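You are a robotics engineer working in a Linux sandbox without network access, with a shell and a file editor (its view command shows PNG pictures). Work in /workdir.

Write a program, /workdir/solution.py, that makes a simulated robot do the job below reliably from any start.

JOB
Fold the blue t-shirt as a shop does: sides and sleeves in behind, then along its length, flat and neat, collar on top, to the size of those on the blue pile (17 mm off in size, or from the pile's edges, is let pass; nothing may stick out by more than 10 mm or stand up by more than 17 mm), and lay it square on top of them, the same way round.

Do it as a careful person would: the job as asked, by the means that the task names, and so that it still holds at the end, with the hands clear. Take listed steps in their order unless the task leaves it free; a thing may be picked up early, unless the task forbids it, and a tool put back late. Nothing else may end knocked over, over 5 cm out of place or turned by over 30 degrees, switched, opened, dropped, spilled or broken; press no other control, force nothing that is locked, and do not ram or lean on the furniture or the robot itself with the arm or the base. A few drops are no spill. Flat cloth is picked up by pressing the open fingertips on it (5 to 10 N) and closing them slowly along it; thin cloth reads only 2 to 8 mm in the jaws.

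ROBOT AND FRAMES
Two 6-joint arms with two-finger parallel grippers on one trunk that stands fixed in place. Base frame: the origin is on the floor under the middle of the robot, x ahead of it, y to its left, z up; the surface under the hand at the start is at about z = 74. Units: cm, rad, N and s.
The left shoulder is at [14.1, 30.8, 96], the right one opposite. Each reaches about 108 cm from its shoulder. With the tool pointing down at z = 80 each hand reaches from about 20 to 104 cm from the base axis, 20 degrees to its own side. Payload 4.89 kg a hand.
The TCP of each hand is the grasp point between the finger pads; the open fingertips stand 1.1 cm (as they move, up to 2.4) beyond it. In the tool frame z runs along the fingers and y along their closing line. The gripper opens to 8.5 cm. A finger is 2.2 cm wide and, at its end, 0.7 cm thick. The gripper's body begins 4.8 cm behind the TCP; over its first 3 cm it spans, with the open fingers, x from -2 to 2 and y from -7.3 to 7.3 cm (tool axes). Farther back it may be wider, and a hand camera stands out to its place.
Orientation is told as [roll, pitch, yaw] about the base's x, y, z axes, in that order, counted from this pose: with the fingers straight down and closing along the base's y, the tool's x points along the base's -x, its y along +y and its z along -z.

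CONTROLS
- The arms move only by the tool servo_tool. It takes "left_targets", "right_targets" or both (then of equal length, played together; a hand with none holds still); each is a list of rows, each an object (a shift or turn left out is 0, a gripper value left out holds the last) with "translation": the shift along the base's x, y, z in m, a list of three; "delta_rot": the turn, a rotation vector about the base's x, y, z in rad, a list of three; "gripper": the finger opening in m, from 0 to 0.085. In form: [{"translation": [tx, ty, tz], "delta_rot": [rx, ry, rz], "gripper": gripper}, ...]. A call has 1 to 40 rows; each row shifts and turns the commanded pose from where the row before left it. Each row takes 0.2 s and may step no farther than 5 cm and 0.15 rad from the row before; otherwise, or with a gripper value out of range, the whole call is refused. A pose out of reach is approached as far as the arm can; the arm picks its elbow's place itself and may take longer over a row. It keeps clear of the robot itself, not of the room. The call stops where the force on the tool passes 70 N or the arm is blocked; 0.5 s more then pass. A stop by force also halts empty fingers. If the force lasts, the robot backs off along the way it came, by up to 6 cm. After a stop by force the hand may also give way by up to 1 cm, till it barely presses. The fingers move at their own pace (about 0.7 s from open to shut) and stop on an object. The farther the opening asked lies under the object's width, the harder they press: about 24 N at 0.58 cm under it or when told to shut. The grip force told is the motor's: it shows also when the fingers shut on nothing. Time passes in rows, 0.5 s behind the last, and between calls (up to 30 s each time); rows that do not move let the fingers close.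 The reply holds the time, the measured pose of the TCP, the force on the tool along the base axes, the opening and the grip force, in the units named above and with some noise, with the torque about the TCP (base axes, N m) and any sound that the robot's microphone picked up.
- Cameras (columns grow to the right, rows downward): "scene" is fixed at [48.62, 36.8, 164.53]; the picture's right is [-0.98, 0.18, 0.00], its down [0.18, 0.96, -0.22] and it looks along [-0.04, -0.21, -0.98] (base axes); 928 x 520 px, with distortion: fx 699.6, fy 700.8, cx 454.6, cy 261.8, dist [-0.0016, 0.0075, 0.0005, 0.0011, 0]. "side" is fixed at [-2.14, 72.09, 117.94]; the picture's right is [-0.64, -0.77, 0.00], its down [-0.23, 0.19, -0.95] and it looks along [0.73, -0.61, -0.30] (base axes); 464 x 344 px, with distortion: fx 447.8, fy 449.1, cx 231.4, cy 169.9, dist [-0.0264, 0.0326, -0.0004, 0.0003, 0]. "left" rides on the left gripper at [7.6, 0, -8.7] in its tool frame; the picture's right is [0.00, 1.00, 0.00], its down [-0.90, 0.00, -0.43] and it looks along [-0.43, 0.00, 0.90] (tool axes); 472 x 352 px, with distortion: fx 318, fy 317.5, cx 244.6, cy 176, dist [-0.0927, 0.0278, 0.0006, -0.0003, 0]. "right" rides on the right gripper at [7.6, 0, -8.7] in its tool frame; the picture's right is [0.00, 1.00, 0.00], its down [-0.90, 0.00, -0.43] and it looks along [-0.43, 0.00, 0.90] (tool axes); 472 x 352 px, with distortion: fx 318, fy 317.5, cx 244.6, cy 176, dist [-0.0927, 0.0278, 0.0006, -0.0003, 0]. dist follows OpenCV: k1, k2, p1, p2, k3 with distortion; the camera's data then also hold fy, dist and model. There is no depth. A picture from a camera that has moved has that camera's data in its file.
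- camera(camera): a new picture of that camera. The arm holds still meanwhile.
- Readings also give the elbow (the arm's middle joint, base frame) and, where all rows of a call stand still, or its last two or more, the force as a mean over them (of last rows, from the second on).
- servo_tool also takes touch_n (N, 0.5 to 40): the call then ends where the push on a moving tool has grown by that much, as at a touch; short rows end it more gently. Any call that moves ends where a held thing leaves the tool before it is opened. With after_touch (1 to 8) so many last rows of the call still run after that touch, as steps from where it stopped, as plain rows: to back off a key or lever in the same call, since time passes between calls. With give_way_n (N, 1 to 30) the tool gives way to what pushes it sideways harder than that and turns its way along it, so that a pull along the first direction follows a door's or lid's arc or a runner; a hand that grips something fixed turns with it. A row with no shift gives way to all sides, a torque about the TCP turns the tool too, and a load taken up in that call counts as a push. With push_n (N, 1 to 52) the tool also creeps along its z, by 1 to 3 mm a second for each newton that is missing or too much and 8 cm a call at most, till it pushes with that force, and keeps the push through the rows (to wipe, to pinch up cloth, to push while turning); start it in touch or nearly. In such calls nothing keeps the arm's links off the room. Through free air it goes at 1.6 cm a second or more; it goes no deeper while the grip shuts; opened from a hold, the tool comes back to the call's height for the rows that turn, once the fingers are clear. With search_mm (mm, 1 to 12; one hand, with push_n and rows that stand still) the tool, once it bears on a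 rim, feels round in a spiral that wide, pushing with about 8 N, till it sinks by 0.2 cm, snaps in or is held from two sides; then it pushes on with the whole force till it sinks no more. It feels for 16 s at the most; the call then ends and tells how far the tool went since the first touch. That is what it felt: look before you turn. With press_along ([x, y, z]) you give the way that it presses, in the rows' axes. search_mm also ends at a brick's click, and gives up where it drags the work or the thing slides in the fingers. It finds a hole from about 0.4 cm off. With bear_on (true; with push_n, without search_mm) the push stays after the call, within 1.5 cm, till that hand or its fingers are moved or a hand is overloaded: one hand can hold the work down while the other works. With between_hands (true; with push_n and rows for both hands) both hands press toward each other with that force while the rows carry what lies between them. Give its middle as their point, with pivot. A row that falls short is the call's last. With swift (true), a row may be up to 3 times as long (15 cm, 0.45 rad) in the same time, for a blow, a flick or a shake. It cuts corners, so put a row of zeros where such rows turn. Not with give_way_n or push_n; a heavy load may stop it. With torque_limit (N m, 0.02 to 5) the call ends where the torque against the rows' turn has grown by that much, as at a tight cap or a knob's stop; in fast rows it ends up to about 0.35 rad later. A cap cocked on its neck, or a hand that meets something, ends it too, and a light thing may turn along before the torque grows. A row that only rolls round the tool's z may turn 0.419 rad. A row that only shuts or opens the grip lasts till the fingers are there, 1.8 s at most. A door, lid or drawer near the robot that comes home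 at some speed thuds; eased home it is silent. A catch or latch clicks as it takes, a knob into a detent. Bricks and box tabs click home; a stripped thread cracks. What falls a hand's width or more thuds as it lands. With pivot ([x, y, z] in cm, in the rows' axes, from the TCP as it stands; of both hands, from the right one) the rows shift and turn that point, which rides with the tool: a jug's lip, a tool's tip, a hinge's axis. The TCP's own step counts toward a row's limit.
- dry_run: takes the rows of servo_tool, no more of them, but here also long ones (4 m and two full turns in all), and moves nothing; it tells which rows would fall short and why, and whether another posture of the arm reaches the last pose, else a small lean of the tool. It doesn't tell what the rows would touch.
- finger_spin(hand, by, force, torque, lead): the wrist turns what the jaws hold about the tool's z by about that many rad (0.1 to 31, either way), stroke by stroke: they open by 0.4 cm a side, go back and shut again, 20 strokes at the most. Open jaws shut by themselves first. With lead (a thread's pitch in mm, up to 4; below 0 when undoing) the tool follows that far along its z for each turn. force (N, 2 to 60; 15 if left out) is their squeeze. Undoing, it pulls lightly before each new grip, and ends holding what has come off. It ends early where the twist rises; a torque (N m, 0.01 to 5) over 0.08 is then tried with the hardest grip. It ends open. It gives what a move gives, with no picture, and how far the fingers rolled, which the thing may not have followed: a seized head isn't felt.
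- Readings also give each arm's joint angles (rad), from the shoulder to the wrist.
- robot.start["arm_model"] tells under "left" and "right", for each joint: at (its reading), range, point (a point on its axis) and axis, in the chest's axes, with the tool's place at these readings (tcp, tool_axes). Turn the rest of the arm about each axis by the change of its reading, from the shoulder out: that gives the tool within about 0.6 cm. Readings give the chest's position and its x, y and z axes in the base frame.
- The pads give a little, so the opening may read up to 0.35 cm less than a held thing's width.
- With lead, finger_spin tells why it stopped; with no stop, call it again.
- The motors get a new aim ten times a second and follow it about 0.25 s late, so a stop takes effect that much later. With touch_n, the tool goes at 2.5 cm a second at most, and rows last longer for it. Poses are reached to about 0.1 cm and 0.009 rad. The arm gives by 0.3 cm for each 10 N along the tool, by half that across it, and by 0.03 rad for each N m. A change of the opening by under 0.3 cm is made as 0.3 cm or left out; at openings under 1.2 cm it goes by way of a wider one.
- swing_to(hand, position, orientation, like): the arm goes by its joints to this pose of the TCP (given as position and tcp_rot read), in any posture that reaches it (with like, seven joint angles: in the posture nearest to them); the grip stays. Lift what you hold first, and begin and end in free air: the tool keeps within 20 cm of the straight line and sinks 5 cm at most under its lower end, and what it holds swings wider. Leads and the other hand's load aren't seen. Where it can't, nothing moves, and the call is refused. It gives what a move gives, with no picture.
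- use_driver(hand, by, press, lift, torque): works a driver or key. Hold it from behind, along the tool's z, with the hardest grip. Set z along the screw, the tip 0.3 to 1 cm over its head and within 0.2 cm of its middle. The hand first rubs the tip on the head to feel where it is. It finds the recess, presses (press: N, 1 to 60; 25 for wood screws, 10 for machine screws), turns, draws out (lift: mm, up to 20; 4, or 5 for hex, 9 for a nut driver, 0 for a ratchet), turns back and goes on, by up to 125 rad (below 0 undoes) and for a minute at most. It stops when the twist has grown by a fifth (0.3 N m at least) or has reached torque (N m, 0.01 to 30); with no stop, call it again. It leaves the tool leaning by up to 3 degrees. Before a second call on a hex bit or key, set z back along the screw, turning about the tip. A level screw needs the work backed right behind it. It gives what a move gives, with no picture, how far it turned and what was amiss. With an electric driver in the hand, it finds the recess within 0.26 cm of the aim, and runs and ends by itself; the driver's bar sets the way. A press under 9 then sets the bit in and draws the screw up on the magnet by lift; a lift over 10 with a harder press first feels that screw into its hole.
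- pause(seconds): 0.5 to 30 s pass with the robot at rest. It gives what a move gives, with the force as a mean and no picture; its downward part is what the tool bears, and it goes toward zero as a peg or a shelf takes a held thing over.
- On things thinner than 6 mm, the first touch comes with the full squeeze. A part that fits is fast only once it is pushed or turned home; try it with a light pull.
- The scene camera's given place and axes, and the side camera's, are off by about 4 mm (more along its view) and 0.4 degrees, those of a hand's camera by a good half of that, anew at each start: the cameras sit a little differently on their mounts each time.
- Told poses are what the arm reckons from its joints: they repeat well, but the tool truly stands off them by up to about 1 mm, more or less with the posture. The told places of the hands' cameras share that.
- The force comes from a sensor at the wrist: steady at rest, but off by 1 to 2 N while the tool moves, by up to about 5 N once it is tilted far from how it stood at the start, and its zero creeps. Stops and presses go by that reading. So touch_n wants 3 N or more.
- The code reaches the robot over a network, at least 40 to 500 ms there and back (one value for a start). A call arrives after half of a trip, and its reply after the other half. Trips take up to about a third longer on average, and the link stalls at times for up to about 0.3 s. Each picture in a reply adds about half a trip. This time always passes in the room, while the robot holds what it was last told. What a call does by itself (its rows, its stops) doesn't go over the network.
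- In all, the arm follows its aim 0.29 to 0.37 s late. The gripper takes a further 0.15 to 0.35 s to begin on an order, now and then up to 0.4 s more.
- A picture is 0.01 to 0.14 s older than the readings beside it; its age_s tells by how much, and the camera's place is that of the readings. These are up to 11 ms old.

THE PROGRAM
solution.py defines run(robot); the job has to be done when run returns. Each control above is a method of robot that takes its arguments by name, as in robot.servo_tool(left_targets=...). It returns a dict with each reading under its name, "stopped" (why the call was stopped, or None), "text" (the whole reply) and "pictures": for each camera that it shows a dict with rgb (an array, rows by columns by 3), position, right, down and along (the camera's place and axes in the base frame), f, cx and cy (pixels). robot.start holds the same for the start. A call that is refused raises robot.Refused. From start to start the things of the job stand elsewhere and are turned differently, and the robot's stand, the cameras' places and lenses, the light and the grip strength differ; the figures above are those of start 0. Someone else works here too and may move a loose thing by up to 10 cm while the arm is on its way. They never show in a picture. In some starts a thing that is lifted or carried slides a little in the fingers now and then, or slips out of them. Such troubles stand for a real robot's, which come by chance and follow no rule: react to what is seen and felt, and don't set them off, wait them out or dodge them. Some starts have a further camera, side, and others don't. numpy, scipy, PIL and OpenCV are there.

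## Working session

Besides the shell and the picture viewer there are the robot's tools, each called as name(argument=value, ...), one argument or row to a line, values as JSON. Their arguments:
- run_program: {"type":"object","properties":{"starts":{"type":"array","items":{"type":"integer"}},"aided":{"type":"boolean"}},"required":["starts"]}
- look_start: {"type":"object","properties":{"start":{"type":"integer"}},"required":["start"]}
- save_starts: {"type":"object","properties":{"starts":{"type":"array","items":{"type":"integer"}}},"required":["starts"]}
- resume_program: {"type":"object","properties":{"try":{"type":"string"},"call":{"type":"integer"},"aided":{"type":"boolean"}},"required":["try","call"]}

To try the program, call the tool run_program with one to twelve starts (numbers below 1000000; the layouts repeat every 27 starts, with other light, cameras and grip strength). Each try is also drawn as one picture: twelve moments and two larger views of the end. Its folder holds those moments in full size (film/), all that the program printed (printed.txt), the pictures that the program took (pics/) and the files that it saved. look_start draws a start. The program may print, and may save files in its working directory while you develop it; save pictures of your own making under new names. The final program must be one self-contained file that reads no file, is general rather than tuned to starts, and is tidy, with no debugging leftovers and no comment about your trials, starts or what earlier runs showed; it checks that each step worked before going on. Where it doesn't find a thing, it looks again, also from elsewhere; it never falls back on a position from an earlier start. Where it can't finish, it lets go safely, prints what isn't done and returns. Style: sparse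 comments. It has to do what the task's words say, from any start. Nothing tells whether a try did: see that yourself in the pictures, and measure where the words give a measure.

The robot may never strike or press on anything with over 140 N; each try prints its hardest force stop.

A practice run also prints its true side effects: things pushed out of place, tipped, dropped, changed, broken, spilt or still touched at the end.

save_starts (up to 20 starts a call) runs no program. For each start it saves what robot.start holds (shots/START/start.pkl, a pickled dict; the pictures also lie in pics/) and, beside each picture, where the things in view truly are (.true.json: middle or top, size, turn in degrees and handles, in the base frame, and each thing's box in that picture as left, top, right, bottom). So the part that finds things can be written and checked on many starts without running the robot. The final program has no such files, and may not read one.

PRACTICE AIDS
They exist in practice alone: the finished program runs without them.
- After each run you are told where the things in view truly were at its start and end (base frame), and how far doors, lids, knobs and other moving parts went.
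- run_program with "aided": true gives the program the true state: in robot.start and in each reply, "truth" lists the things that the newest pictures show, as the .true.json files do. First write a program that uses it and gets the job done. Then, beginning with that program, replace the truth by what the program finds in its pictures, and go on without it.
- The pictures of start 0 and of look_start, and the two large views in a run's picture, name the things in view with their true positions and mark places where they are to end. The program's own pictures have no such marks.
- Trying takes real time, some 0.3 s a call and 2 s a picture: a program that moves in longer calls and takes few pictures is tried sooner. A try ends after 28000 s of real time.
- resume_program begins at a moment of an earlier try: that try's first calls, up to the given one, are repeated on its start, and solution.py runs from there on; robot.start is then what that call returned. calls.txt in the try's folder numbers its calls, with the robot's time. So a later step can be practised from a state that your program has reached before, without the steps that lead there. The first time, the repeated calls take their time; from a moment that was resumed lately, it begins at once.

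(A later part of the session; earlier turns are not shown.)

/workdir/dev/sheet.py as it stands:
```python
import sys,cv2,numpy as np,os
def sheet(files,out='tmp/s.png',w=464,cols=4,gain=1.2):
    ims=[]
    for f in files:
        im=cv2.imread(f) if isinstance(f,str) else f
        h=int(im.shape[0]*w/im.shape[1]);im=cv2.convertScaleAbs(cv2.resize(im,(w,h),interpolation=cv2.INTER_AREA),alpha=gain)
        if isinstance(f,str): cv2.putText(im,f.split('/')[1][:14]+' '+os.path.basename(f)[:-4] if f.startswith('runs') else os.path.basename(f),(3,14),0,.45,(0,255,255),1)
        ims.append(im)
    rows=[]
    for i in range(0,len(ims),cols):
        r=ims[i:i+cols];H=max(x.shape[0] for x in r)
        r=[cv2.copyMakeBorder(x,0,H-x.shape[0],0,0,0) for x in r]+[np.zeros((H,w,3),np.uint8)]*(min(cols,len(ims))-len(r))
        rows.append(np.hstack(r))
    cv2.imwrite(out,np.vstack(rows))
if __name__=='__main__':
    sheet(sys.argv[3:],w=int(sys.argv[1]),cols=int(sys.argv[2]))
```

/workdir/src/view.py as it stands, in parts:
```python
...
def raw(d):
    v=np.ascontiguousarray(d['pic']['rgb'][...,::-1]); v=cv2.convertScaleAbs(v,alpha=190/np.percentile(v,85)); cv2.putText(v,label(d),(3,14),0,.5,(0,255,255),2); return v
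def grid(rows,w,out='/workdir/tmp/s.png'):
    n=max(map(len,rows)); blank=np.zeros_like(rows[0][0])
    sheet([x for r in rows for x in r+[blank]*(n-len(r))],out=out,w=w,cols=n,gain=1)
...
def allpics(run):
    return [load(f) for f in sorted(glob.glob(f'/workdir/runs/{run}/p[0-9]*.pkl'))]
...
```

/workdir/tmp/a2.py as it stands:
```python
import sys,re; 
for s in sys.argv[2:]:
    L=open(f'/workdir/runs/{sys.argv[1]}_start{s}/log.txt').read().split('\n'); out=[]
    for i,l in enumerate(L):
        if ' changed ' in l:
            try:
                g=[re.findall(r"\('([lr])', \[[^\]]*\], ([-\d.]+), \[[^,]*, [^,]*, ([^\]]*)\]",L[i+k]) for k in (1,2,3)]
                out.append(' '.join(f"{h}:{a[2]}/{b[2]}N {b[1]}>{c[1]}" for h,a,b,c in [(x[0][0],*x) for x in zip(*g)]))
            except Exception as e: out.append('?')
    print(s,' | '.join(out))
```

View /workdir/tmp/s1.png

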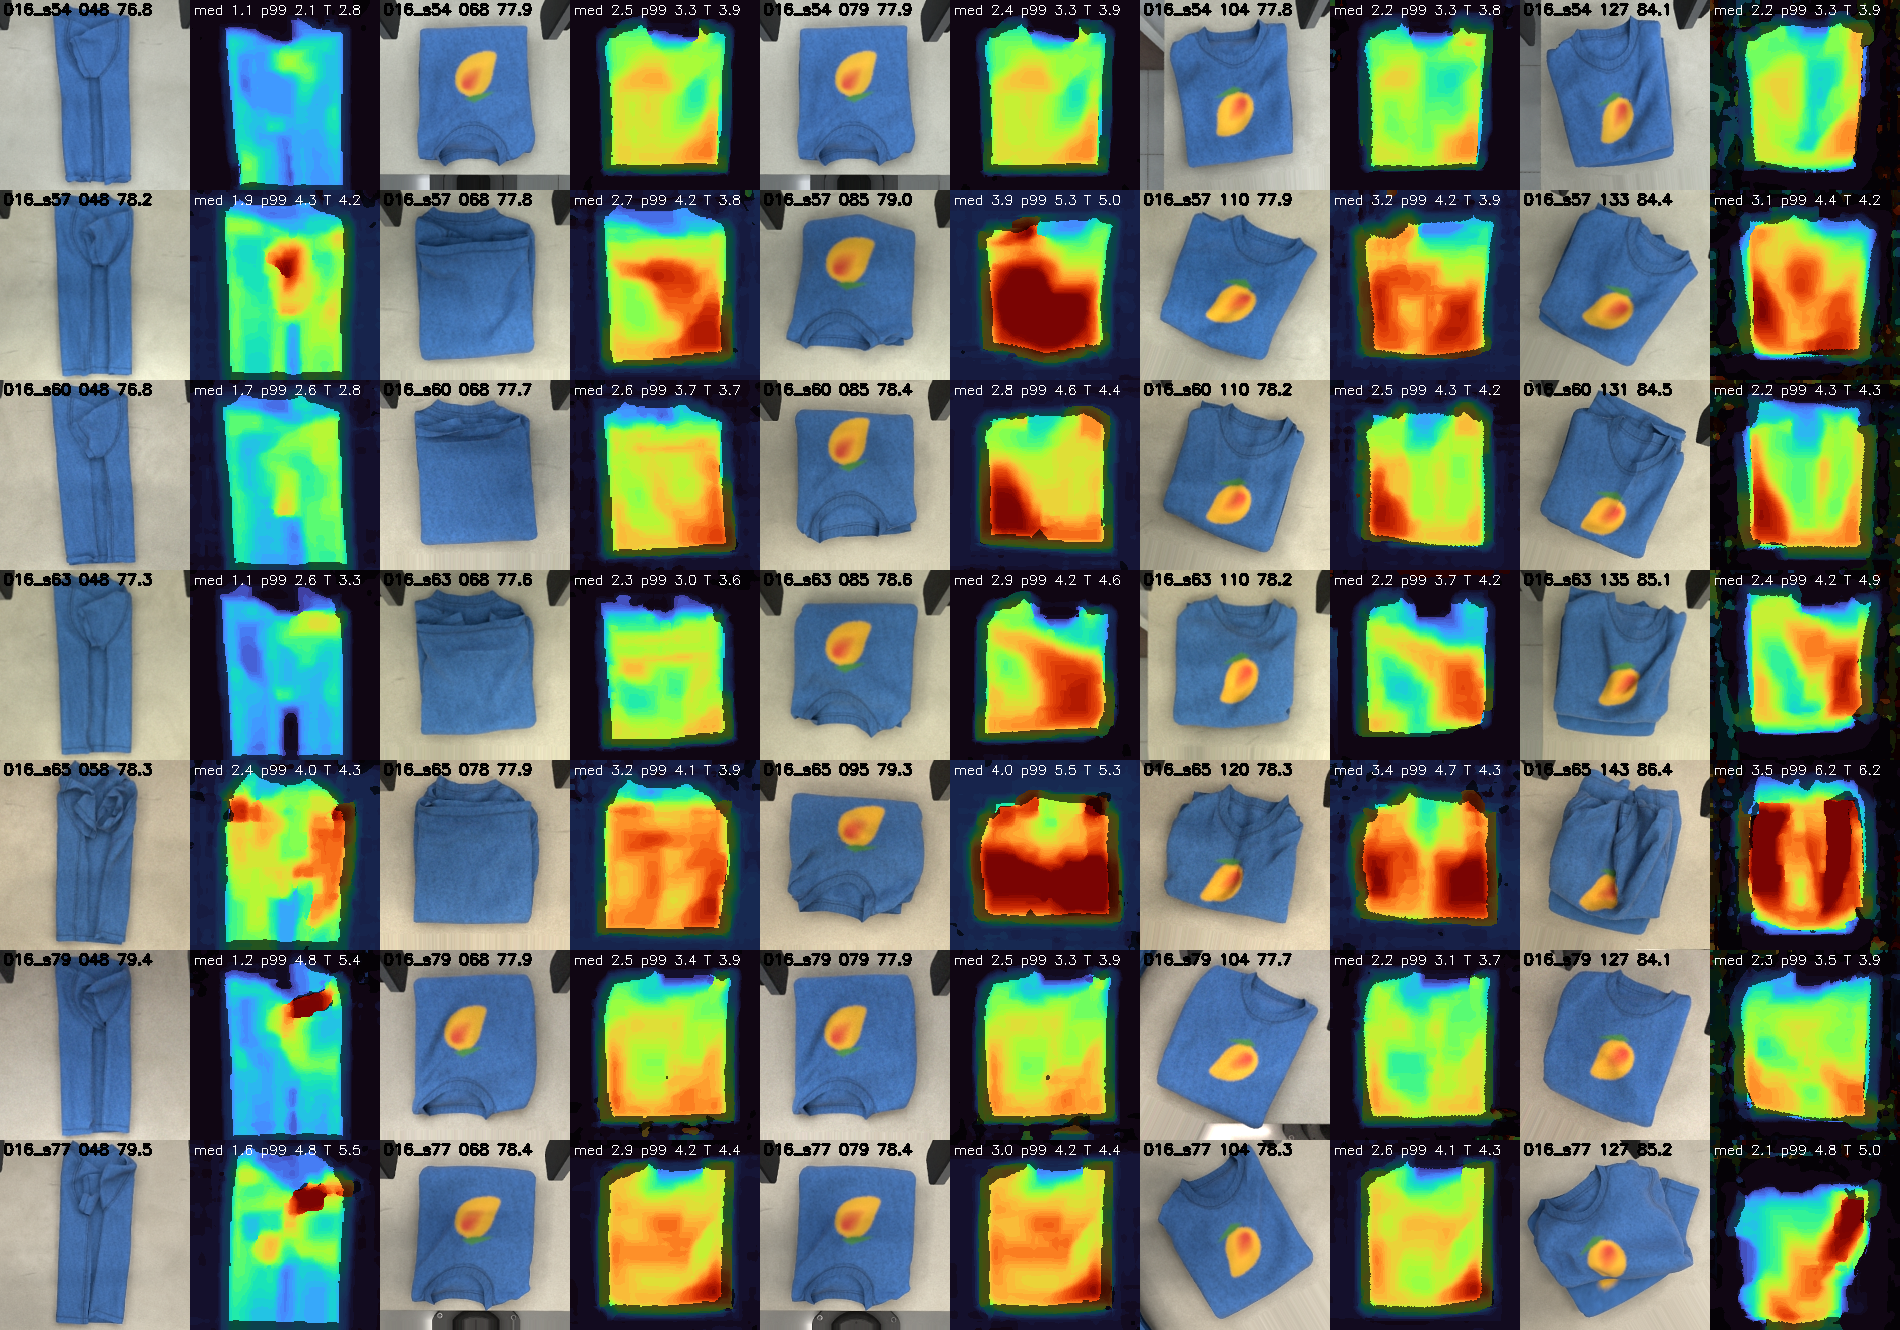

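```bash
cd /workdir; cat > tmp/a4.py <<'E'
import sys; sys.path.insert(0,'/workdir/src')
from view import *
run=sys.argv[1]; S=list(map(int,sys.argv[2:])); rows=[]
for s in S:
    D=allpics(f'{run}_start{s}')
    rows.append([raw(d) for d in D if d.get('tag')=='side']+[raw([d for d in D if d.get('tag')=='check'][0])])
grid(rows,472,'/workdir/tmp/s1.png')
E
python3 tmp/a4.py 016 54 79 60 63; for r in 014 015 016; do python3 tmp/a2.py $r $(ls -d runs/${r}_start* | sed 's/.*start//') | cut -c1-520; done; grep -l "left the tool" runs/01[456]*/log.txt; grep -c "trouble" runs/01[456]*/log.txt | grep -v ":0"
```

```text
0 r:2.3/3.5N 0.48>0.22 l:4.2/4.7N 0.48>0.41 |  | l:1.5/4.5N 0.52>0.48 r:2.1/4.8N 0.55>0.3 |  | r:0.3/4.3N 0.22>0.22 l:0.6/2.3N 0.33>0.33 | l:1.4/2.9N 0.33>0.3 r:0.2/2.5N 0.3>0.3 | l:2.4/4.6N 0.37>0.33 r:1.3/2.1N 0.33>0.33 | l:4.3/0.1N 8.51>8.51 | l:3.1/-0.1N 8.47>8.47 | l:0.5/2.7N 0.37>0.37
1 l:2.6/-1.7N 8.53>8.53 | r:4.2/4.2N 0.37>0.28 l:3.7/2.7N 0.28>0.31 |  | l:1.2/2.4N 0.37>0.37 r:2.1/5.6N 0.71>0.4 |  | r:3.9/5.0N 0.25>0.25 l:-0.2/0.9N 0.25>0.25 | l:1.3/2.8N 0.25>0.25 r:0.9/4.2N 0.15>0.15 | l:-0.4/2.3N 0.25>0.25 r:2.3/2.6N 0.28>0.28 | l:4.5/-1.8N 8.53>8.53 | l:4.2/-1.5N 8.53>8.53 | l:-1.4/7.8N 0.65>0.53
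13 r:3.4/6.0N 0.32>0.32 l:4.5/4.5N 0.7>0.32 |  | l:1.1/3.9N 0.29>0.29 r:1.5/4.9N 0.29>0.29 |  | l:1.8/3.3N 0.26>0.26 r:4.3/5.6N 0.48>0.45 | l:0.6/2.7N 0.26>0.26 r:1.0/3.1N 0.16>0.16 | l:0.7/2.3N 0.29>3.97 r:2.8/4.3N 0.0>4.0 | l:0.8/0.9N 0.29>0.29 r:2.1/4.0N 0.29>0.29 | l:3.8/-0.6N 8.51>8.51 | l:4.5/-0.5N 8.51>8.51 | l:0.5/3.0N 0.38>0.38
15 r:6.4/5.1N 0.29>0.29 l:4.5/4.6N 0.29>0.29 |  | r:2.1/4.7N 0.32>0.25 l:0.5/2.6N 0.25>0.32 |  | r:0.7/3.0N 0.29>0.25 l:1.9/4.6N 0.25>0.29 | r:1.9/2.0N 0.29>0.36 l:2.5/4.1N 0.36>0.29 | r:2.5/4.8N 0.25>0.29 l:3.1/3.8N 0.29>0.25 | r:4.6/2.6N 0.29>0.36 l:3.7/4.2N 0.36>0.29 | r:1.0/2.5N 0.29>0.32 l:2.7/3.9N 0.32>0.29 | r:6.5/3.7N 0.21>0.32 l:3.1/4.6N 0.32>0.21
2 r:4.6/5.8N 0.28>0.28 l:4.8/5.5N 0.6>0.28 |  | l:1.0/3.8N 0.32>0.32 r:0.4/2.9N 0.64>0.6 |  | l:1.5/3.1N 0.36>0.36 r:0.6/4.8N 0.48>0.48 |  | l:0.8/4.0N 0.4>0.4 r:0.8/3.0N 0.64>0.64 |  | l:1.4/3.6N 0.72>0.68 r:0.8/2.3N 0.8>0.76 |  | l:2.6/3.5N 0.68>0.64 r:0.5/3.3N 0.8>0.8 |  | l:2.1/5.6N 0.8>0.76 r:0.6/4.6N 0.84>0.84 |  | l:3.0/4.9N 0.76>0.76 r:1.1/3.0N 0.84>0.8 | 
22 r:3.2/4.1N 0.28>0.28 l:6.9/4.8N 0.28>0.28 |  | l:1.3/5.0N 0.28>0.28 r:2.6/3.9N 0.28>0.28 |  | r:2.2/5.9N 0.32>0.32 l:4.5/4.2N 0.4>0.4 | l:1.5/5.6N 0.24>0.24 r:2.2/5.3N 0.16>0.16 | l:1.5/3.3N 0.36>0.36 r:2.4/4.6N 0.24>0.2 | l:4.4/-1.1N 8.52>8.52 | l:4.6/-0.9N 8.52>8.52 | l:-0.2/2.7N 0.44>0.44
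23 r:3.8/5.5N 0.33>0.26 l:3.4/5.4N 0.69>0.33 |  | l:0.5/3.1N 0.36>0.36 r:0.3/3.2N 0.59>0.53 |  | l:1.4/3.3N 0.63>0.4 r:0.5/2.3N 0.73>0.4 |  | l:1.5/5.0N 0.43>0.43 r:1.3/4.0N 0.69>0.4 |  | l:0.4/2.7N 0.76>0.43 r:2.0/5.1N 0.59>0.53 |  | l:1.1/2.9N 0.59>0.43 r:-0.4/4.7N 0.73>0.69 |  | l:1.0/3.3N 0.79>0.69 r:0.2/4.4N 0.82>0.53 |  | l:2.2/3.4N 0.76>0.43 r:0.9/2.3N 0.76>0.69 | 
3 r:5.8/5.4N 0.24>0.24 l:3.3/5.8N 0.73>0.24 |  | l:3.8/5.2N 0.32>0.27 r:2.2/5.4N 0.32>0.32 |  | l:1.5/5.7N 0.35>0.35 r:0.6/5.0N 0.32>0.32 |  | r:3.5/4.8N 0.24>0.24 l:0.7/3.1N 0.24>0.24 | l:1.8/2.7N 0.19>0.19 r:1.2/3.0N 0.19>0.19 | l:2.3/3.6N 0.32>0.32 r:2.8/3.7N 0.32>0.27 | l:4.3/-0.3N 8.48>8.48 | l:3.9/-0.4N 8.48>8.48 | l:0.0/3.9N 0.35>0.35
4 r:3.6/3.9N 0.23>0.23 l:5.1/5.0N 0.23>0.23 |  | l:1.7/5.2N 0.33>0.33 r:0.6/2.4N 0.26>0.26 |  | l:0.9/2.7N 0.36>0.36 r:0.2/2.7N 0.36>0.36 |  | l:1.5/5.1N 0.33>0.33 r:0.1/3.2N 0.4>0.4 |  | l:1.4/3.2N 0.36>0.36 r:0.5/3.2N 0.36>0.36 |  | l:1.2/4.6N 0.36>0.36 r:0.4/3.2N 0.69>0.49 |  | l:0.5/4.3N 0.36>0.36 r:0.5/3.1N 0.49>0.49 |  | l:1.7/3.0N 0.4>0.4 r:0.5/2.6N 0.63>0.63 | 
6 r:5.2/6.8N 0.29>0.24 l:2.9/4.4N 0.89>0.29 |  | l:0.7/2.9N 0.84>0.31 r:1.9/5.5N 0.31>0.31 |  | l:0.7/3.2N 0.24>0.24 r:3.5/3.9N 0.19>0.19 | l:0.6/3.2N 0.31>0.31 r:1.4/4.8N 0.24>0.19 | l:1.0/2.2N 0.31>0.31 r:2.7/4.7N 0.43>0.41 | l:3.6/0.0N 8.47>8.47 | l:3.4/0.1N 8.47>8.47 | l:0.4/11.7N 0.89>0.96
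8 r:3.9/5.9N 0.26>0.26 l:5.2/4.6N 0.63>0.26 |  | l:1.7/5.7N 0.73>0.36 r:2.2/5.3N 0.56>0.53 |  | r:2.5/5.8N 0.26>0.23 l:4.1/4.1N 0.4>0.36 | l:1.3/2.8N 0.23>0.23 r:1.7/2.9N 0.26>0.26 | l:0.8/4.4N 0.33>0.33 r:1.8/3.7N 0.2>0.2 | l:4.3/0.0N 8.51>8.51 | l:3.7/-0.5N 8.51>8.51 | l:0.4/5.7N 0.43>0.4
9 r:4.9/5.9N 0.27>0.31 l:7.1/4.6N 0.75>0.27 |  | l:2.5/5.1N 0.31>0.31 r:1.3/3.0N 0.27>0.27 |  | r:1.5/3.2N 0.24>0.24 l:3.9/4.7N 0.31>0.31 | l:2.0/2.7N 0.2>0.2 r:0.2/4.0N 0.2>0.17 | l:2.2/4.5N 0.41>0.41 r:2.2/4.5N 0.37>0.37 | l:3.7/0.0N 8.53>8.53 | l:4.1/-0.1N 8.53>8.53 | l:0.3/9.9N 0.75>0.82
0 r:1.9/2.8N 0.52>0.33 l:5.4/5.5N 0.33>0.3 |  | l:0.0/2.4N 0.15>0.15 r:0.7/1.7N 0.3>0.3 |  | r:0.6/2.9N 0.3>0.22 l:5.7/5.1N 0.3>0.22 | l:0.6/3.1N 0.3>0.3 r:0.3/2.5N 0.22>0.3 | l:2.4/4.8N 0.41>0.41 r:1.2/3.2N 0.37>0.33 | l:3.9/0.3N 8.51>8.51 | l:3.7/0.0N 8.51>8.51 | l:0.5/7.1N 0.78>0.7
11 r:4.0/3.8N 0.33>0.33 l:4.9/5.1N 0.55>0.33 |  | l:1.8/6.0N 0.33>0.33 r:0.9/4.6N 0.59>0.24 |  | r:0.8/2.7N 0.15>0.11 l:0.9/3.2N 0.24>0.24 | l:1.4/4.8N 0.35>0.2 r:1.0/2.0N 0.2>0.2 | l:1.7/3.9N 0.29>4.0 r:1.4/3.8N 0.0>4.0 | l:1.4/3.1N 0.35>0.35 r:2.0/2.0N 0.09>0.09 | l:11.4/7.4N 0.29>0.29 r:9.8/6.7N 0.29>0.24
13 r:4.3/4.1N 0.29>0.32 l:2.7/3.9N 0.32>0.29 |  | l:0.8/3.4N 0.26>0.26 r:1.8/4.2N 0.29>0.29 |  | l:0.4/2.6N 0.26>0.26 r:3.5/5.5N 0.29>0.29 | l:0.6/2.5N 0.16>0.16 r:0.9/3.1N 0.19>0.19 | l:0.8/0.6N 0.19>4.0 r:-0.4/-0.9N 0.0>4.0 | l:0.6/-0.3N 0.32>0.32 r:0.2/1.5N 0.19>0.19 | l:8.3/0.0N 8.51>8.51 | l:6.9/0.1N 8.51>8.51 | l:0.6/6.8N 0.48>0.45
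15 r:4.3/7.0N 0.29>0.29 l:5.4/5.3N 0.76>0.29 |  | l:2.9/4.4N 0.4>0.4 r:3.5/4.3N 0.4>0.4 |  | r:0.5/6.7N 0.25>0.25 l:4.7/5.4N 0.29>0.29 | r:1.2/3.1N 0.21>0.21 l:2.8/5.6N 0.25>0.25 | l:0.4/0.3N 0.21>0.21 r:1.0/2.4N 0.15>0.0
2 r:2.2/4.0N 0.28>0.28 l:4.6/4.7N 0.56>0.28 |  | l:3.0/5.3N 0.64>0.56 r:0.9/2.9N 0.44>0.44 |  | r:0.9/2.6N 0.24>0.24 l:4.6/5.7N 0.32>0.32 | l:1.7/3.6N 0.24>0.24 r:0.9/1.9N 0.2>0.2 | l:1.9/3.4N 0.2>4.0 r:0.8/0.8N 0.0>4.0 | l:2.1/4.7N 0.24>0.24 r:1.1/1.7N 0.16>0.16 | l:3.7/-0.6N 8.52>8.52 | l:4.6/0.3N 8.52>8.52 | l:0.3/10.1N 0.68>0.68
23 r:3.4/4.7N 0.26>0.26 l:0.9/1.2N 0.26>0.26 |  | l:0.7/4.8N 0.26>0.26 r:0.4/3.0N 0.33>0.33 |  | r:2.2/4.6N 0.23>0.23 l:0.3/2.8N 0.2>0.17 | l:1.9/3.9N 0.23>0.2 r:0.2/2.2N 0.2>0.2 | l:2.2/3.7N 0.33>0.33 r:2.1/2.1N 0.2>0.2 | l:3.3/-0.7N 8.51>8.51 | l:2.9/-0.6N 8.51>8.51 | l:0.1/6.8N 0.69>0.69
25 r:3.7/4.5N 0.28>0.28 l:5.8/5.1N 0.72>0.28 |  | l:2.7/4.9N 0.32>0.32 r:2.0/4.4N 0.24>0.24 |  | r:1.1/3.0N 0.24>0.24 l:6.3/6.7N 0.32>0.32 | l:1.5/3.4N 0.2>0.2 r:0.7/4.7N 0.16>0.16 | l:2.0/4.6N 0.28>0.28 r:2.2/3.2N 0.32>0.32 | l:4.5/-0.4N 8.52>8.52 | l:3.8/-0.3N 8.52>8.52 | l:0.8/12.4N 0.6>0.52
3 r:4.5/5.3N 0.41>0.24 l:3.2/5.3N 0.65>0.35 |  | l:4.4/5.5N 0.19>0.16 r:3.3/3.1N 0.19>0.19 |  | r:0.9/2.7N 0.24>0.24 l:2.2/4.5N 0.19>0.19 | l:1.4/4.8N 0.19>0.19 r:2.3/4.3N 0.19>0.19 | l:1.2/4.7N 0.27>0.27 r:1.4/4.1N 0.27>0.27 | l:3.3/0.2N 8.53>8.53 | l:3.1/0.0N 8.53>8.53 | l:0.8/9.8N 0.57>0.51
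4 r:3.6/3.9N 0.23>0.26 l:5.7/5.3N 0.69>0.23 |  | l:1.7/4.8N 0.73>0.26 r:0.5/2.3N 0.36>0.33 |  | r:1.6/3.8N 0.23>0.23 l:0.2/2.9N 0.33>0.26 | l:1.4/5.2N 0.23>0.23 r:0.6/2.7N 0.26>0.26 | l:2.7/3.2N 0.36>0.36 r:0.9/2.9N 0.33>0.26 | l:4.6/-0.2N 8.51>8.51 | l:2.8/-0.1N 8.51>8.51 | l:0.6/8.4N 0.59>0.49
6 r:5.8/6.9N 0.31>0.24 l:2.9/4.4N 0.77>0.31 |  | l:2.0/4.6N 0.41>0.41 r:2.9/5.6N 0.31>0.31 |  | r:6.5/6.8N 0.24>0.24 l:2.9/4.6N 0.24>0.24 | l:0.2/2.6N 0.36>0.31 r:1.6/5.0N 0.29>0.29 | l:0.9/3.3N 0.29>0.19 r:2.8/5.1N 0.6>0.31 | l:4.9/0.0N 8.52>8.52 | l:3.8/0.2N 8.52>8.52 | l:0.9/8.2N 0.79>0.77
8 r:4.8/4.6N 0.63>0.33 l:3.9/4.3N 0.63>0.26 |  | l:0.7/4.6N 0.36>0.36 r:2.9/5.6N 0.4>0.36 |  | r:3.9/5.2N 0.33>0.26 l:3.1/5.3N 0.36>0.33 | l:2.0/4.0N 0.26>0.26 r:1.9/5.1N 0.26>0.23 | l:0.4/2.1N 0.26>0.26 r:2.6/3.2N 0.23>0.2 | l:3.6/-0.8N 8.51>8.51 | l:3.4/-0.3N 8.51>8.51 | l:-0.6/9.2N 0.76>0.76
9 r:5.3/6.6N 0.31>0.31 l:5.9/6.2N 0.82>0.31 |  | l:2.6/5.2N 0.2>0.2 r:1.7/5.0N 0.2>0.17 |  | r:2.2/3.0N 0.24>0.24 l:4.7/4.9N 0.37>0.31 | l:2.1/2.8N 0.24>0.24 r:0.8/4.1N 0.2>0.2 | l:1.9/2.4N 0.44>0.44 r:2.5/2.7N 0.2>0.2 | l:3.8/-0.1N 8.53>8.53 | l:3.6/-0.3N 8.53>8.53 | l:0.6/7.7N 0.68>0.65
54 r:4.2/4.8N 0.66>0.32 l:4.2/4.2N 0.73>0.32 |  | l:2.0/4.0N 0.35>0.32 r:1.5/4.6N 0.59>0.24 |  | r:3.4/5.1N 0.38>0.35 l:1.1/3.0N 0.21>0.21 | l:1.8/2.4N 0.32>0.24 r:1.4/2.6N 0.28>0.28 | l:-0.5/3.0N 0.53>0.49 r:1.0/4.8N 0.73>0.63 | l:5.2/0.0N 8.5>8.5 | l:3.8/-0.8N 8.5>8.5 | l:2.4/6.2N 0.53>0.49
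56 r:3.4/4.4N 0.32>0.32 l:3.5/4.0N 0.6>0.32 |  | l:1.9/4.1N 0.72>0.68 r:1.9/3.1N 0.36>0.36 |  | r:2.2/2.1N 0.16>0.56 l:2.8/4.2N 0.64>0.16 | l:1.7/4.2N 0.24>0.24 r:3.3/4.7N 0.32>0.28 |  | l:0.3/2.4N 0.32>0.32 r:1.6/3.1N 0.68>0.32 |  | l:1.5/3.1N 0.44>0.44 r:1.2/4.6N 0.2>0.2 |  | r:1.0/1.7N 0.28>0.16 l:1.9/4.2N 0.16>0.28 |  | l:2.0/4.3N 0.36>0.36 r:3.2/4.9N 0.28>0.28 | 
57 r:3.6/4.1N 0.27>0.23 l:6.1/6.1N 0.23>0.27 |  | l:4.5/5.6N 0.19>0.19 r:0.4/3.0N 0.19>0.15 |  | r:1.5/4.7N 0.23>0.23 l:4.7/5.7N 0.23>0.23 | l:1.7/4.4N 0.19>0.19 r:0.6/3.3N 0.11>0.11 | l:0.7/4.8N 0.3>0.3 r:0.4/4.3N 0.34>0.34 | l:1.2/7.5N 0.3>0.27 r:0.2/7.0N 0.68>0.49 | l:4.1/0.1N 8.51>8.51 | l:4.0/0.0N 8.51>8.51 | l:0.5/8.2N 0.68>0.65
58 r:3.3/4.0N 0.24>0.24 l:3.5/3.9N 0.29>0.24 |  | l:1.7/2.7N 0.16>0.16 r:0.3/2.7N 0.32>0.32 |  | l:0.7/4.0N 0.24>4.04 r:0.3/-0.1N 0.0>4.0 | l:1.0/2.9N 0.16>0.16 r:0.6/3.2N 0.16>0.16 |  | l:6.5/5.4N 0.24>0.24 r:0.6/0.5N 0.43>0.4 |  | l:2.1/4.5N 0.2>0.2 r:2.8/4.6N 0.65>0.29 |  | l:1.1/3.2N 0.29>0.29 r:2.6/4.2N 0.24>0.24 |  | l:4.8/5.4N 0.2>0.2 r:2.5/4.9N 0.29>0.29 | 
60 r:5.0/6.1N 0.61>0.32 l:6.1/5.0N 0.76>0.29 |  | l:1.2/3.5N 0.32>0.29 r:0.2/3.4N 0.68>0.25 |  | l:3.4/5.5N 0.25>0.25 r:0.8/2.5N 0.22>0.22 | l:1.4/4.8N 0.22>0.22 r:1.0/4.2N 0.22>0.14 | l:1.1/3.7N 0.47>0.43 r:-0.2/4.0N 0.36>0.36 | l:0.8/9.6N 0.79>0.65 r:-0.1/7.6N 0.76>0.68 | l:3.8/0.2N 8.53>8.53 | l:4.0/1.0N 8.53>8.53 | l:1.2/4.7N 0.47>0.47
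62 r:3.2/6.0N 0.36>0.28 l:2.6/4.2N 0.28>0.32 |  | r:4.1/4.4N 0.36>0.24 l:1.2/2.2N 0.24>0.36 |  | l:0.8/4.6N 0.28>0.28 r:1.2/4.3N 0.2>0.2 |  | r:2.7/4.1N 0.0>4.0 l:4.3/4.9N 0.0>4.0 | r:2.2/5.2N 0.0>4.0 l:5.2/2.9N 0.2>4.0 | r:3.1/4.2N 0.0>4.0 l:3.7/5.2N 0.36>4.04
63 r:3.0/3.9N 0.29>0.29 l:6.1/5.8N 0.65>0.29 |  | l:1.9/5.3N 0.23>0.23 r:-0.5/2.4N 0.29>0.29 |  | r:0.3/4.0N 0.23>0.23 l:1.2/3.3N 0.21>0.21 | l:0.6/2.9N 0.21>0.21 r:1.0/2.3N 0.29>0.29 | l:-0.1/5.1N 0.29>0.29 r:0.3/5.3N 0.36>0.36 | l:3.0/5.5N 0.36>0.31 r:-1.5/7.7N 0.65>0.6 | l:3.6/0.0N 8.48>8.48 | l:4.0/0.4N 8.48>8.48 | l:-0.7/2.6N 0.36>0.36
65 r:3.9/5.7N 0.33>0.33 l:5.4/3.8N 0.37>0.33 |  | l:0.7/2.6N 0.18>0.18 r:1.0/5.5N 0.3>0.3 |  | l:0.9/4.8N 0.22>0.22 r:1.6/5.9N 0.33>0.33 |  | r:1.7/4.1N 0.22>0.22 l:4.0/5.3N 0.22>0.22 | l:1.1/3.1N 0.3>0.3 r:4.1/3.2N 0.33>0.33 | l:0.4/3.7N 0.37>0.37 r:0.8/3.2N 0.33>0.33 | l:0.2/7.7N 0.85>0.78 r:2.0/9.4N 0.7>0.63 | l:3.2/-0.5N 8.51>8.51 | l:3.8/0.1N 8.51>8.51 | l:0.6/6.3N 0.37>0.37
67 r:2.2/2.4N 0.33>0.33 l:2.4/4.4N 0.75>0.33 |  | l:0.4/4.4N 0.81>0.75 r:0.7/3.3N 0.69>0.33 | r:7.0/5.5N 0.45>0.24 l:6.7/3.3N 0.24>0.39 |  | l:6.1/6.6N 0.39>0.36 r:1.5/3.9N 0.51>0.48 |  | l:0.4/2.3N 0.33>0.33 r:2.7/4.8N 0.75>0.36 |  | r:0.6/2.3N 0.24>0.24 l:0.4/3.9N 0.24>0.24 |  | r:0.7/1.8N 0.36>0.24 l:1.1/4.0N 0.24>0.36 |  | r:0.1/0.9N 0.39>0.27 l:1.3/3.8N 0.27>0.39 | 
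69 r:3.1/5.3N 0.32>0.29 l:3.2/4.5N 0.49>0.32 |  | l:1.5/3.2N 0.17>0.17 r:0.8/3.1N 0.61>0.55 |  | l:0.8/2.7N 0.23>0.23 r:1.2/2.6N 0.17>0.17 | l:1.3/4.5N 0.29>0.29 r:0.7/2.8N 0.23>0.23
77 r:4.0/5.3N 0.4>0.24 l:-0.6/0.5N 0.24>0.4 |  | l:0.1/2.0N 0.16>0.16 r:1.2/2.5N 0.29>0.29 |  | r:0.6/3.0N 0.2>0.2 l:3.1/4.9N 0.2>0.2 | l:1.0/2.2N 0.24>0.24 r:3.6/5.0N 0.32>0.32 | l:-1.0/4.1N 0.48>0.36 r:0.4/4.7N 0.72>0.65 | l:3.4/-0.9N 8.52>8.52 | l:3.6/-0.3N 8.52>8.52 | l:0.3/6.7N 0.4>0.4
79 r:4.6/5.7N 0.31>0.23 l:5.4/5.0N 0.47>0.29 |  | l:2.9/5.5N 0.21>0.16 r:2.4/3.3N 0.23>0.23 |  | r:2.5/4.0N 0.29>0.29 l:4.3/4.9N 0.29>0.23 | l:-0.4/2.4N 0.23>0.23 r:4.2/5.3N 0.23>0.23 | l:-0.1/4.0N 0.36>0.36 r:1.2/3.8N 0.75>0.68 | l:3.1/-0.8N 8.48>8.48 | l:3.6/-0.5N 8.48>8.48 | l:0.2/7.6N 0.44>0.44
runs/016_start67/log.txt
runs/016_start56/log.txt:1
runs/016_start67/log.txt:1
```

View /workdir/tmp/s1.png

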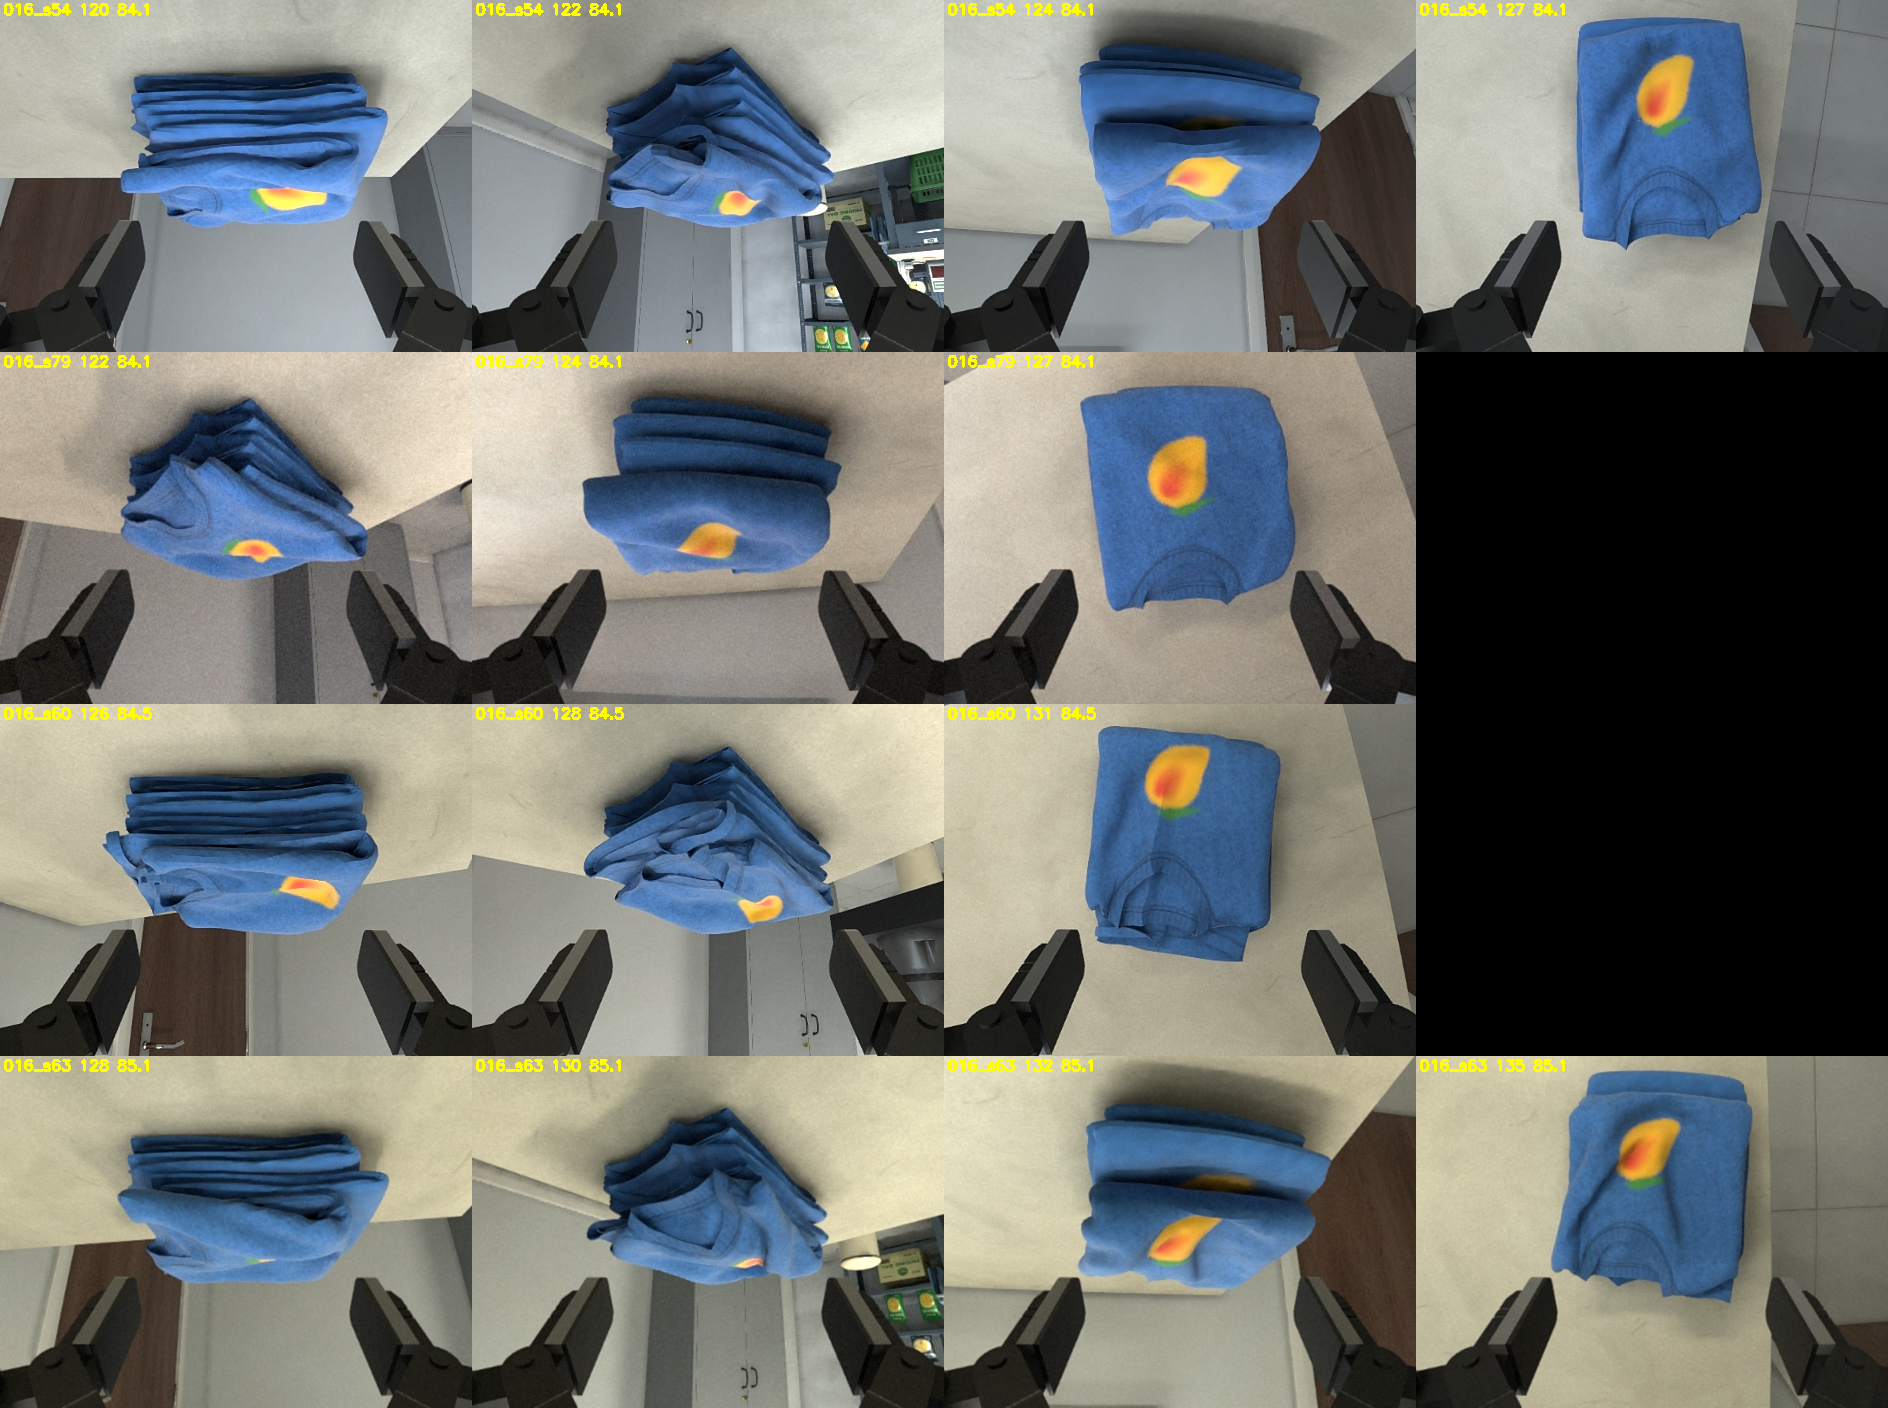

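```bash
cd /workdir; for r in runs/014_start* runs/015_start* runs/016_start79 runs/016_start77; do grep -q "on pile" $r/log.txt && echo "$(basename $r) $(grep layout $r/log.txt | cut -c8-) | $(grep 'off stage' $r/log.txt | tail -1 | cut -c18-) | $(grep package $r/log.txt | tail -2 | sed 's/.*\] [-0-9.]* \([0-9.]* [0-9.]* \[.*\]\).*/\1/' | tr '\n' ' ') | $(grep 'on pile' $r/log.txt | cut -c16-)"; done; for s in 77 79; do grep -A12 "relief line_up" runs/016_start$s/log.txt | cut -c1-200; done
```

```text
014_start0 layout 0 (1, 0.5, 11, 0) | 0 -0.5 -0.07 0.02 | 19.3 22.28 [0.97, -4.29] 19.14 23.07 [0.86, -5.05]  | [-0.24, 1.09] -0.43 [-0.31, 0.33]
014_start1 layout 1 (1, 0.8, 11, 1) | 1 -0.09 0.13 -0.02 | 19.42 21.8 [-0.34, -4.09] 20.91 21.24 [-0.17, -3.36]  | [-1.44, -0.26] 0.26 [-1.29, 0.47]
014_start13 layout 13 (1, 1.1, 11, 0) | 0 -0.16 -0.13 0.01 | 19.63 23.36 [-0.47, -4.94] 19.53 22.72 [-0.06, -5.91]  | [0.8, 0.58] 6.8 [0.51, -0.34]
014_start22 layout 22 (1, 0.5, 8, 0) | 0 -0.1 0.09 -0.0 | 20.63 23.1 [-0.58, -3.75] 19.3 22.38 [-0.38, -4.76]  | [-0.39, 0.04] 0.02 [-0.2, -0.98]
014_start3 layout 3 (1, 1.1, 6, 0) | 0 -0.3 0.07 -0.0 | 19.53 22.41 [0.48, -4.16] 19.34 22.68 [0.38, -4.7]  | [-0.83, 0.05] -3.49 [-0.65, -0.46]
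014_start6 layout 6 (1, 0.8, 8, 1) | 1 -0.07 0.15 0.02 | 18.6 22.11 [0.21, -4.0] 21.23 22.45 [-0.45, -4.23]  | [-0.52, 0.45] 2.55 [-1.37, 0.25]
014_start8 layout 8 (0, 0.8, 6, 0) | 0 -0.47 0.06 -0.0 | 19.01 21.39 [0.41, -4.08] 18.71 22.96 [0.08, -4.47]  | [-0.44, 0.22] -2.75 [-0.56, -0.16]
014_start9 layout 9 (1, 0.5, 6, 1) | 1 -0.03 0.28 -0.01 | 19.52 22.68 [-0.11, -3.59] 20.62 22.96 [-0.06, -3.44]  | [-0.47, -0.15] 0.89 [-0.47, 0.0]
015_start0 layout 0 (2.0, 1, 1.8, (1.0, 1.5), 0, (0.3, 0.3), 4, 5, 2.0) | -0.03 -0.08 -0.01 [-27.81, 0.0] | 19.17 21.95 [-0.03, -4.17] 19.77 21.83 [0.2, -3.87]  | [-0.11, -0.1] 3.78 [-0.13, 0.19]
015_start13 layout 13 (2.0, 0, 1.8, (0.7, 1.1), 2.0, (0.3, 0.3), 8, 6.5, 0) | -0.62 0.05 -0.0 [-27.13, 0.0] | 17.69 21.69 [0.25, -5.02] 18.86 21.71 [0.17, -4.82]  | [-0.1, 0.04] 0.32 [-0.21, 0.25]
015_start2 layout 2 (3.1, 1, 1.8, (1.0, 1.5), 1.5, (0.3, 0.3), 4, 5, 0) | 0.12 -0.09 -0.01 [-27.55, -0.0] | 18.61 21.1 [-0.65, -3.11] 20.09 21.49 [-0.82, -2.91]  | [0.4, -0.48] 1.93 [0.13, -0.25]
015_start23 layout 23 (2.0, 1, 1.8, (1.0, 1.5), 2.0, (0.4, 0.4), 3, 4, 2.0) | -0.05 -0.08 0.01 [-27.91, 0.0] | 19.28 21.56 [0.64, -4.85] 20.46 20.9 [0.82, -4.95]  | [0.2, -0.14] 1.19 [0.27, -0.25]
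015_start25 layout 25 (2.0, 0, 2.5, (0.7, 1.1), 2.0, (0.4, 0.3), 4, 5, 0) | -0.19 -0.05 0.04 [-27.24, -0.0] | 18.71 21.94 [-0.13, -3.84] 20.36 21.98 [-0.34, -3.73]  | [-0.12, 0.01] 0.88 [-0.38, 0.12]
015_start3 layout 3 (2.0, 0, 1.8, (0, 0), 2.0, (0.2, 0.2), 4, 3.5, 0) | -0.09 -0.1 -0.02 [-27.76, 0.0] | 18.79 22.57 [1.0, -3.73] 19.74 22.09 [1.65, -3.74]  | [-0.24, 0.63] 3.03 [0.21, 0.54]
015_start4 layout 4 (3.1, 0, 2.5, (1.0, 1.5), 2.0, (0.3, 0.3), 4, 5, 0) | -0.29 -0.39 -0.0 [-27.15, -0.0] | 18.8 21.8 [0.39, -4.01] 19.7 22.15 [1.15, -4.05]  | [-0.76, 0.37] 1.54 [-0.11, 0.31]
015_start6 layout 6 (3.1, 1, 2.5, (0.7, 1.1), 1.5, (0.5, 0.5), 4, 3.5, 2.0) | -0.12 -0.0 -0.01 [-27.42, -0.0] | 19.21 21.34 [-0.07, -4.06] 20.06 21.27 [0.36, -3.88]  | [-0.13, 0.29] -1.6 [0.41, 0.48]
015_start8 layout 8 (3.1, 0, 1.8, (0.7, 1.1), 0, (0.7, 0.7), 4, 3.5, 1.5) | 0.08 -0.06 -0.03 [-27.58, 0.0] | 19.65 21.68 [-0.89, -4.65] 21.5 21.11 [-1.06, -3.97]  | [0.29, 0.55] 6.35 [-0.32, 1.38]
015_start9 layout 9 (2.0, 1, 2.5, (1.0, 1.5), 0, (0.5, 0.35), 4, 5, 1.5) | -0.07 -0.0 -0.01 [-27.68, 0.0] | 19.72 23.01 [-1.08, -3.52] 21.52 22.33 [0.59, -3.06]  | [0.66, 0.01] 5.87 [2.02, 0.43]
016_start79 layout 3 ('L1', 1.0, 3.5, 2.0, 0, 0.35, (1,), 8) | 1 -0.16 0.01 0.01 27.65 | 18.99 22.27 [-1.55, -2.96] 19.62 22.32 [-0.82, -2.75]  | [0.09, 0.77] 8.0 [0.44, 1.12]
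016_start77 layout 23 ('L1h', 1.0, 4.2, 2.8, 0, 0.35, (1,), 9) | 1 -0.26 0.11 0.0 27.13 | 17.97 22.17 [0.03, -3.07] 19.59 26.44 [-2.94, -4.88]  | [-4.57, -0.41] -91.04 [0.33, -0.2]
[2159] relief line_up
[2161] #113 t=213.3 n=6  ('l', [72.08, 39.2, 83.13], 5.04, [0.2, -0.5, -0.1]) ('r', [42.03, -41.97, 112.01], 4.99, [-0.1, -0.2, 0.1])
[2163] #114 pic left ([76.2, 31.0, 75.3], 78.3)
[2163] changed 0.04 2192
[2170] #115 t=215.3 n=4  ('l', [72.07, 39.2, 77.26], 5.04, [0.7, -0.2, 0.3])
[2196] #116 t=217.6 n=7  ('l', [72.81, 38.05, 76.93], 0.4, [0.5, 0.5, 6.7])
[2284] #117 t=222.5 n=20  ('l', [58.82, 62.38, 84.05], 0.4, [0.7, -0.9, 0.9])
[2312] #118 t=225.7 n=9  ('l', [58.11, 63.76, 90.33], 3.48, [0.3, -0.6, -0.5])
[2315] #119 t=227.6 n=4  ('l', [66.59, 57.72, 105.84], 8.52, [0.5, 0.2, -0.9]) ('r', [41.95, -42.09, 112.01], 8.47, [0.0, -0.7, -0.4])
[2316] #120 pic left ([65.8, 50.5, 79.9], 85.2)
[2316] package [64.81, 51.37] -60.91 19.59 26.44 [-2.94, -4.88] 0.78
[2316] on pile [-4.57, -0.41] -91.04 [0.33, -0.2]
[2321] #121 t=232.4 n=13  ('l', [70.13, 38.18, 91.92], 8.52, [-1.9, 0.5, -1.1]) ('r', [42.01, -41.91, 112.01], 8.47, [-0.5, -0.3, 0.2])
[2172] relief line_up
[2174] #113 t=200.9 n=6  ('l', [40.98, 55.71, 83.11], 4.99, [0.6, 1.8, 0.4]) ('r', [41.97, -42.05, 112.01], 5.04, [-0.2, -0.2, 0.9])
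[2177] #114 pic left ([36.5, 47.8, 75.2], 77.7)
[2177] changed 0.01 2198
[2183] #115 t=202.4 n=3  ('l', [40.91, 55.61, 77.29], 4.99, [0.7, 0.5, 0.2])
[2208] #116 t=204.5 n=7  ('l', [40.38, 54.39, 76.87], 0.44, [0.9, 2.2, 7.6])
[2276] #117 t=209.0 n=19  ('l', [52.39, 80.17, 83.64], 0.44, [-0.3, -0.1, 0.6])
[2326] #118 t=212.1 n=9  ('l', [53.07, 81.66, 89.95], 3.51, [0.7, 1.2, -0.9])
[2331] #119 t=214.5 n=4  ('l', [52.86, 70.66, 105.32], 8.53, [1.0, 1.4, -0.1]) ('r', [42.04, -41.91, 112.01], 8.53, [0.5, -0.5, 0.5])
[2332] #120 pic left ([48.9, 72.0, 81.5], 84.1)
[2332] package [49.61, 72.24] -16.88 19.62 22.32 [-0.82, -2.75] 0.91
[2332] on pile [0.09, 0.77] 8.0 [0.44, 1.12]
[2339] #121 t=219.2 n=19  ('l', [57.04, 52.96, 91.89], 8.53, [-1.0, 1.2, -0.4]) ('r', [42.01, -41.92, 112.02], 8.53, [-0.3, -0.1, 0.8])
```

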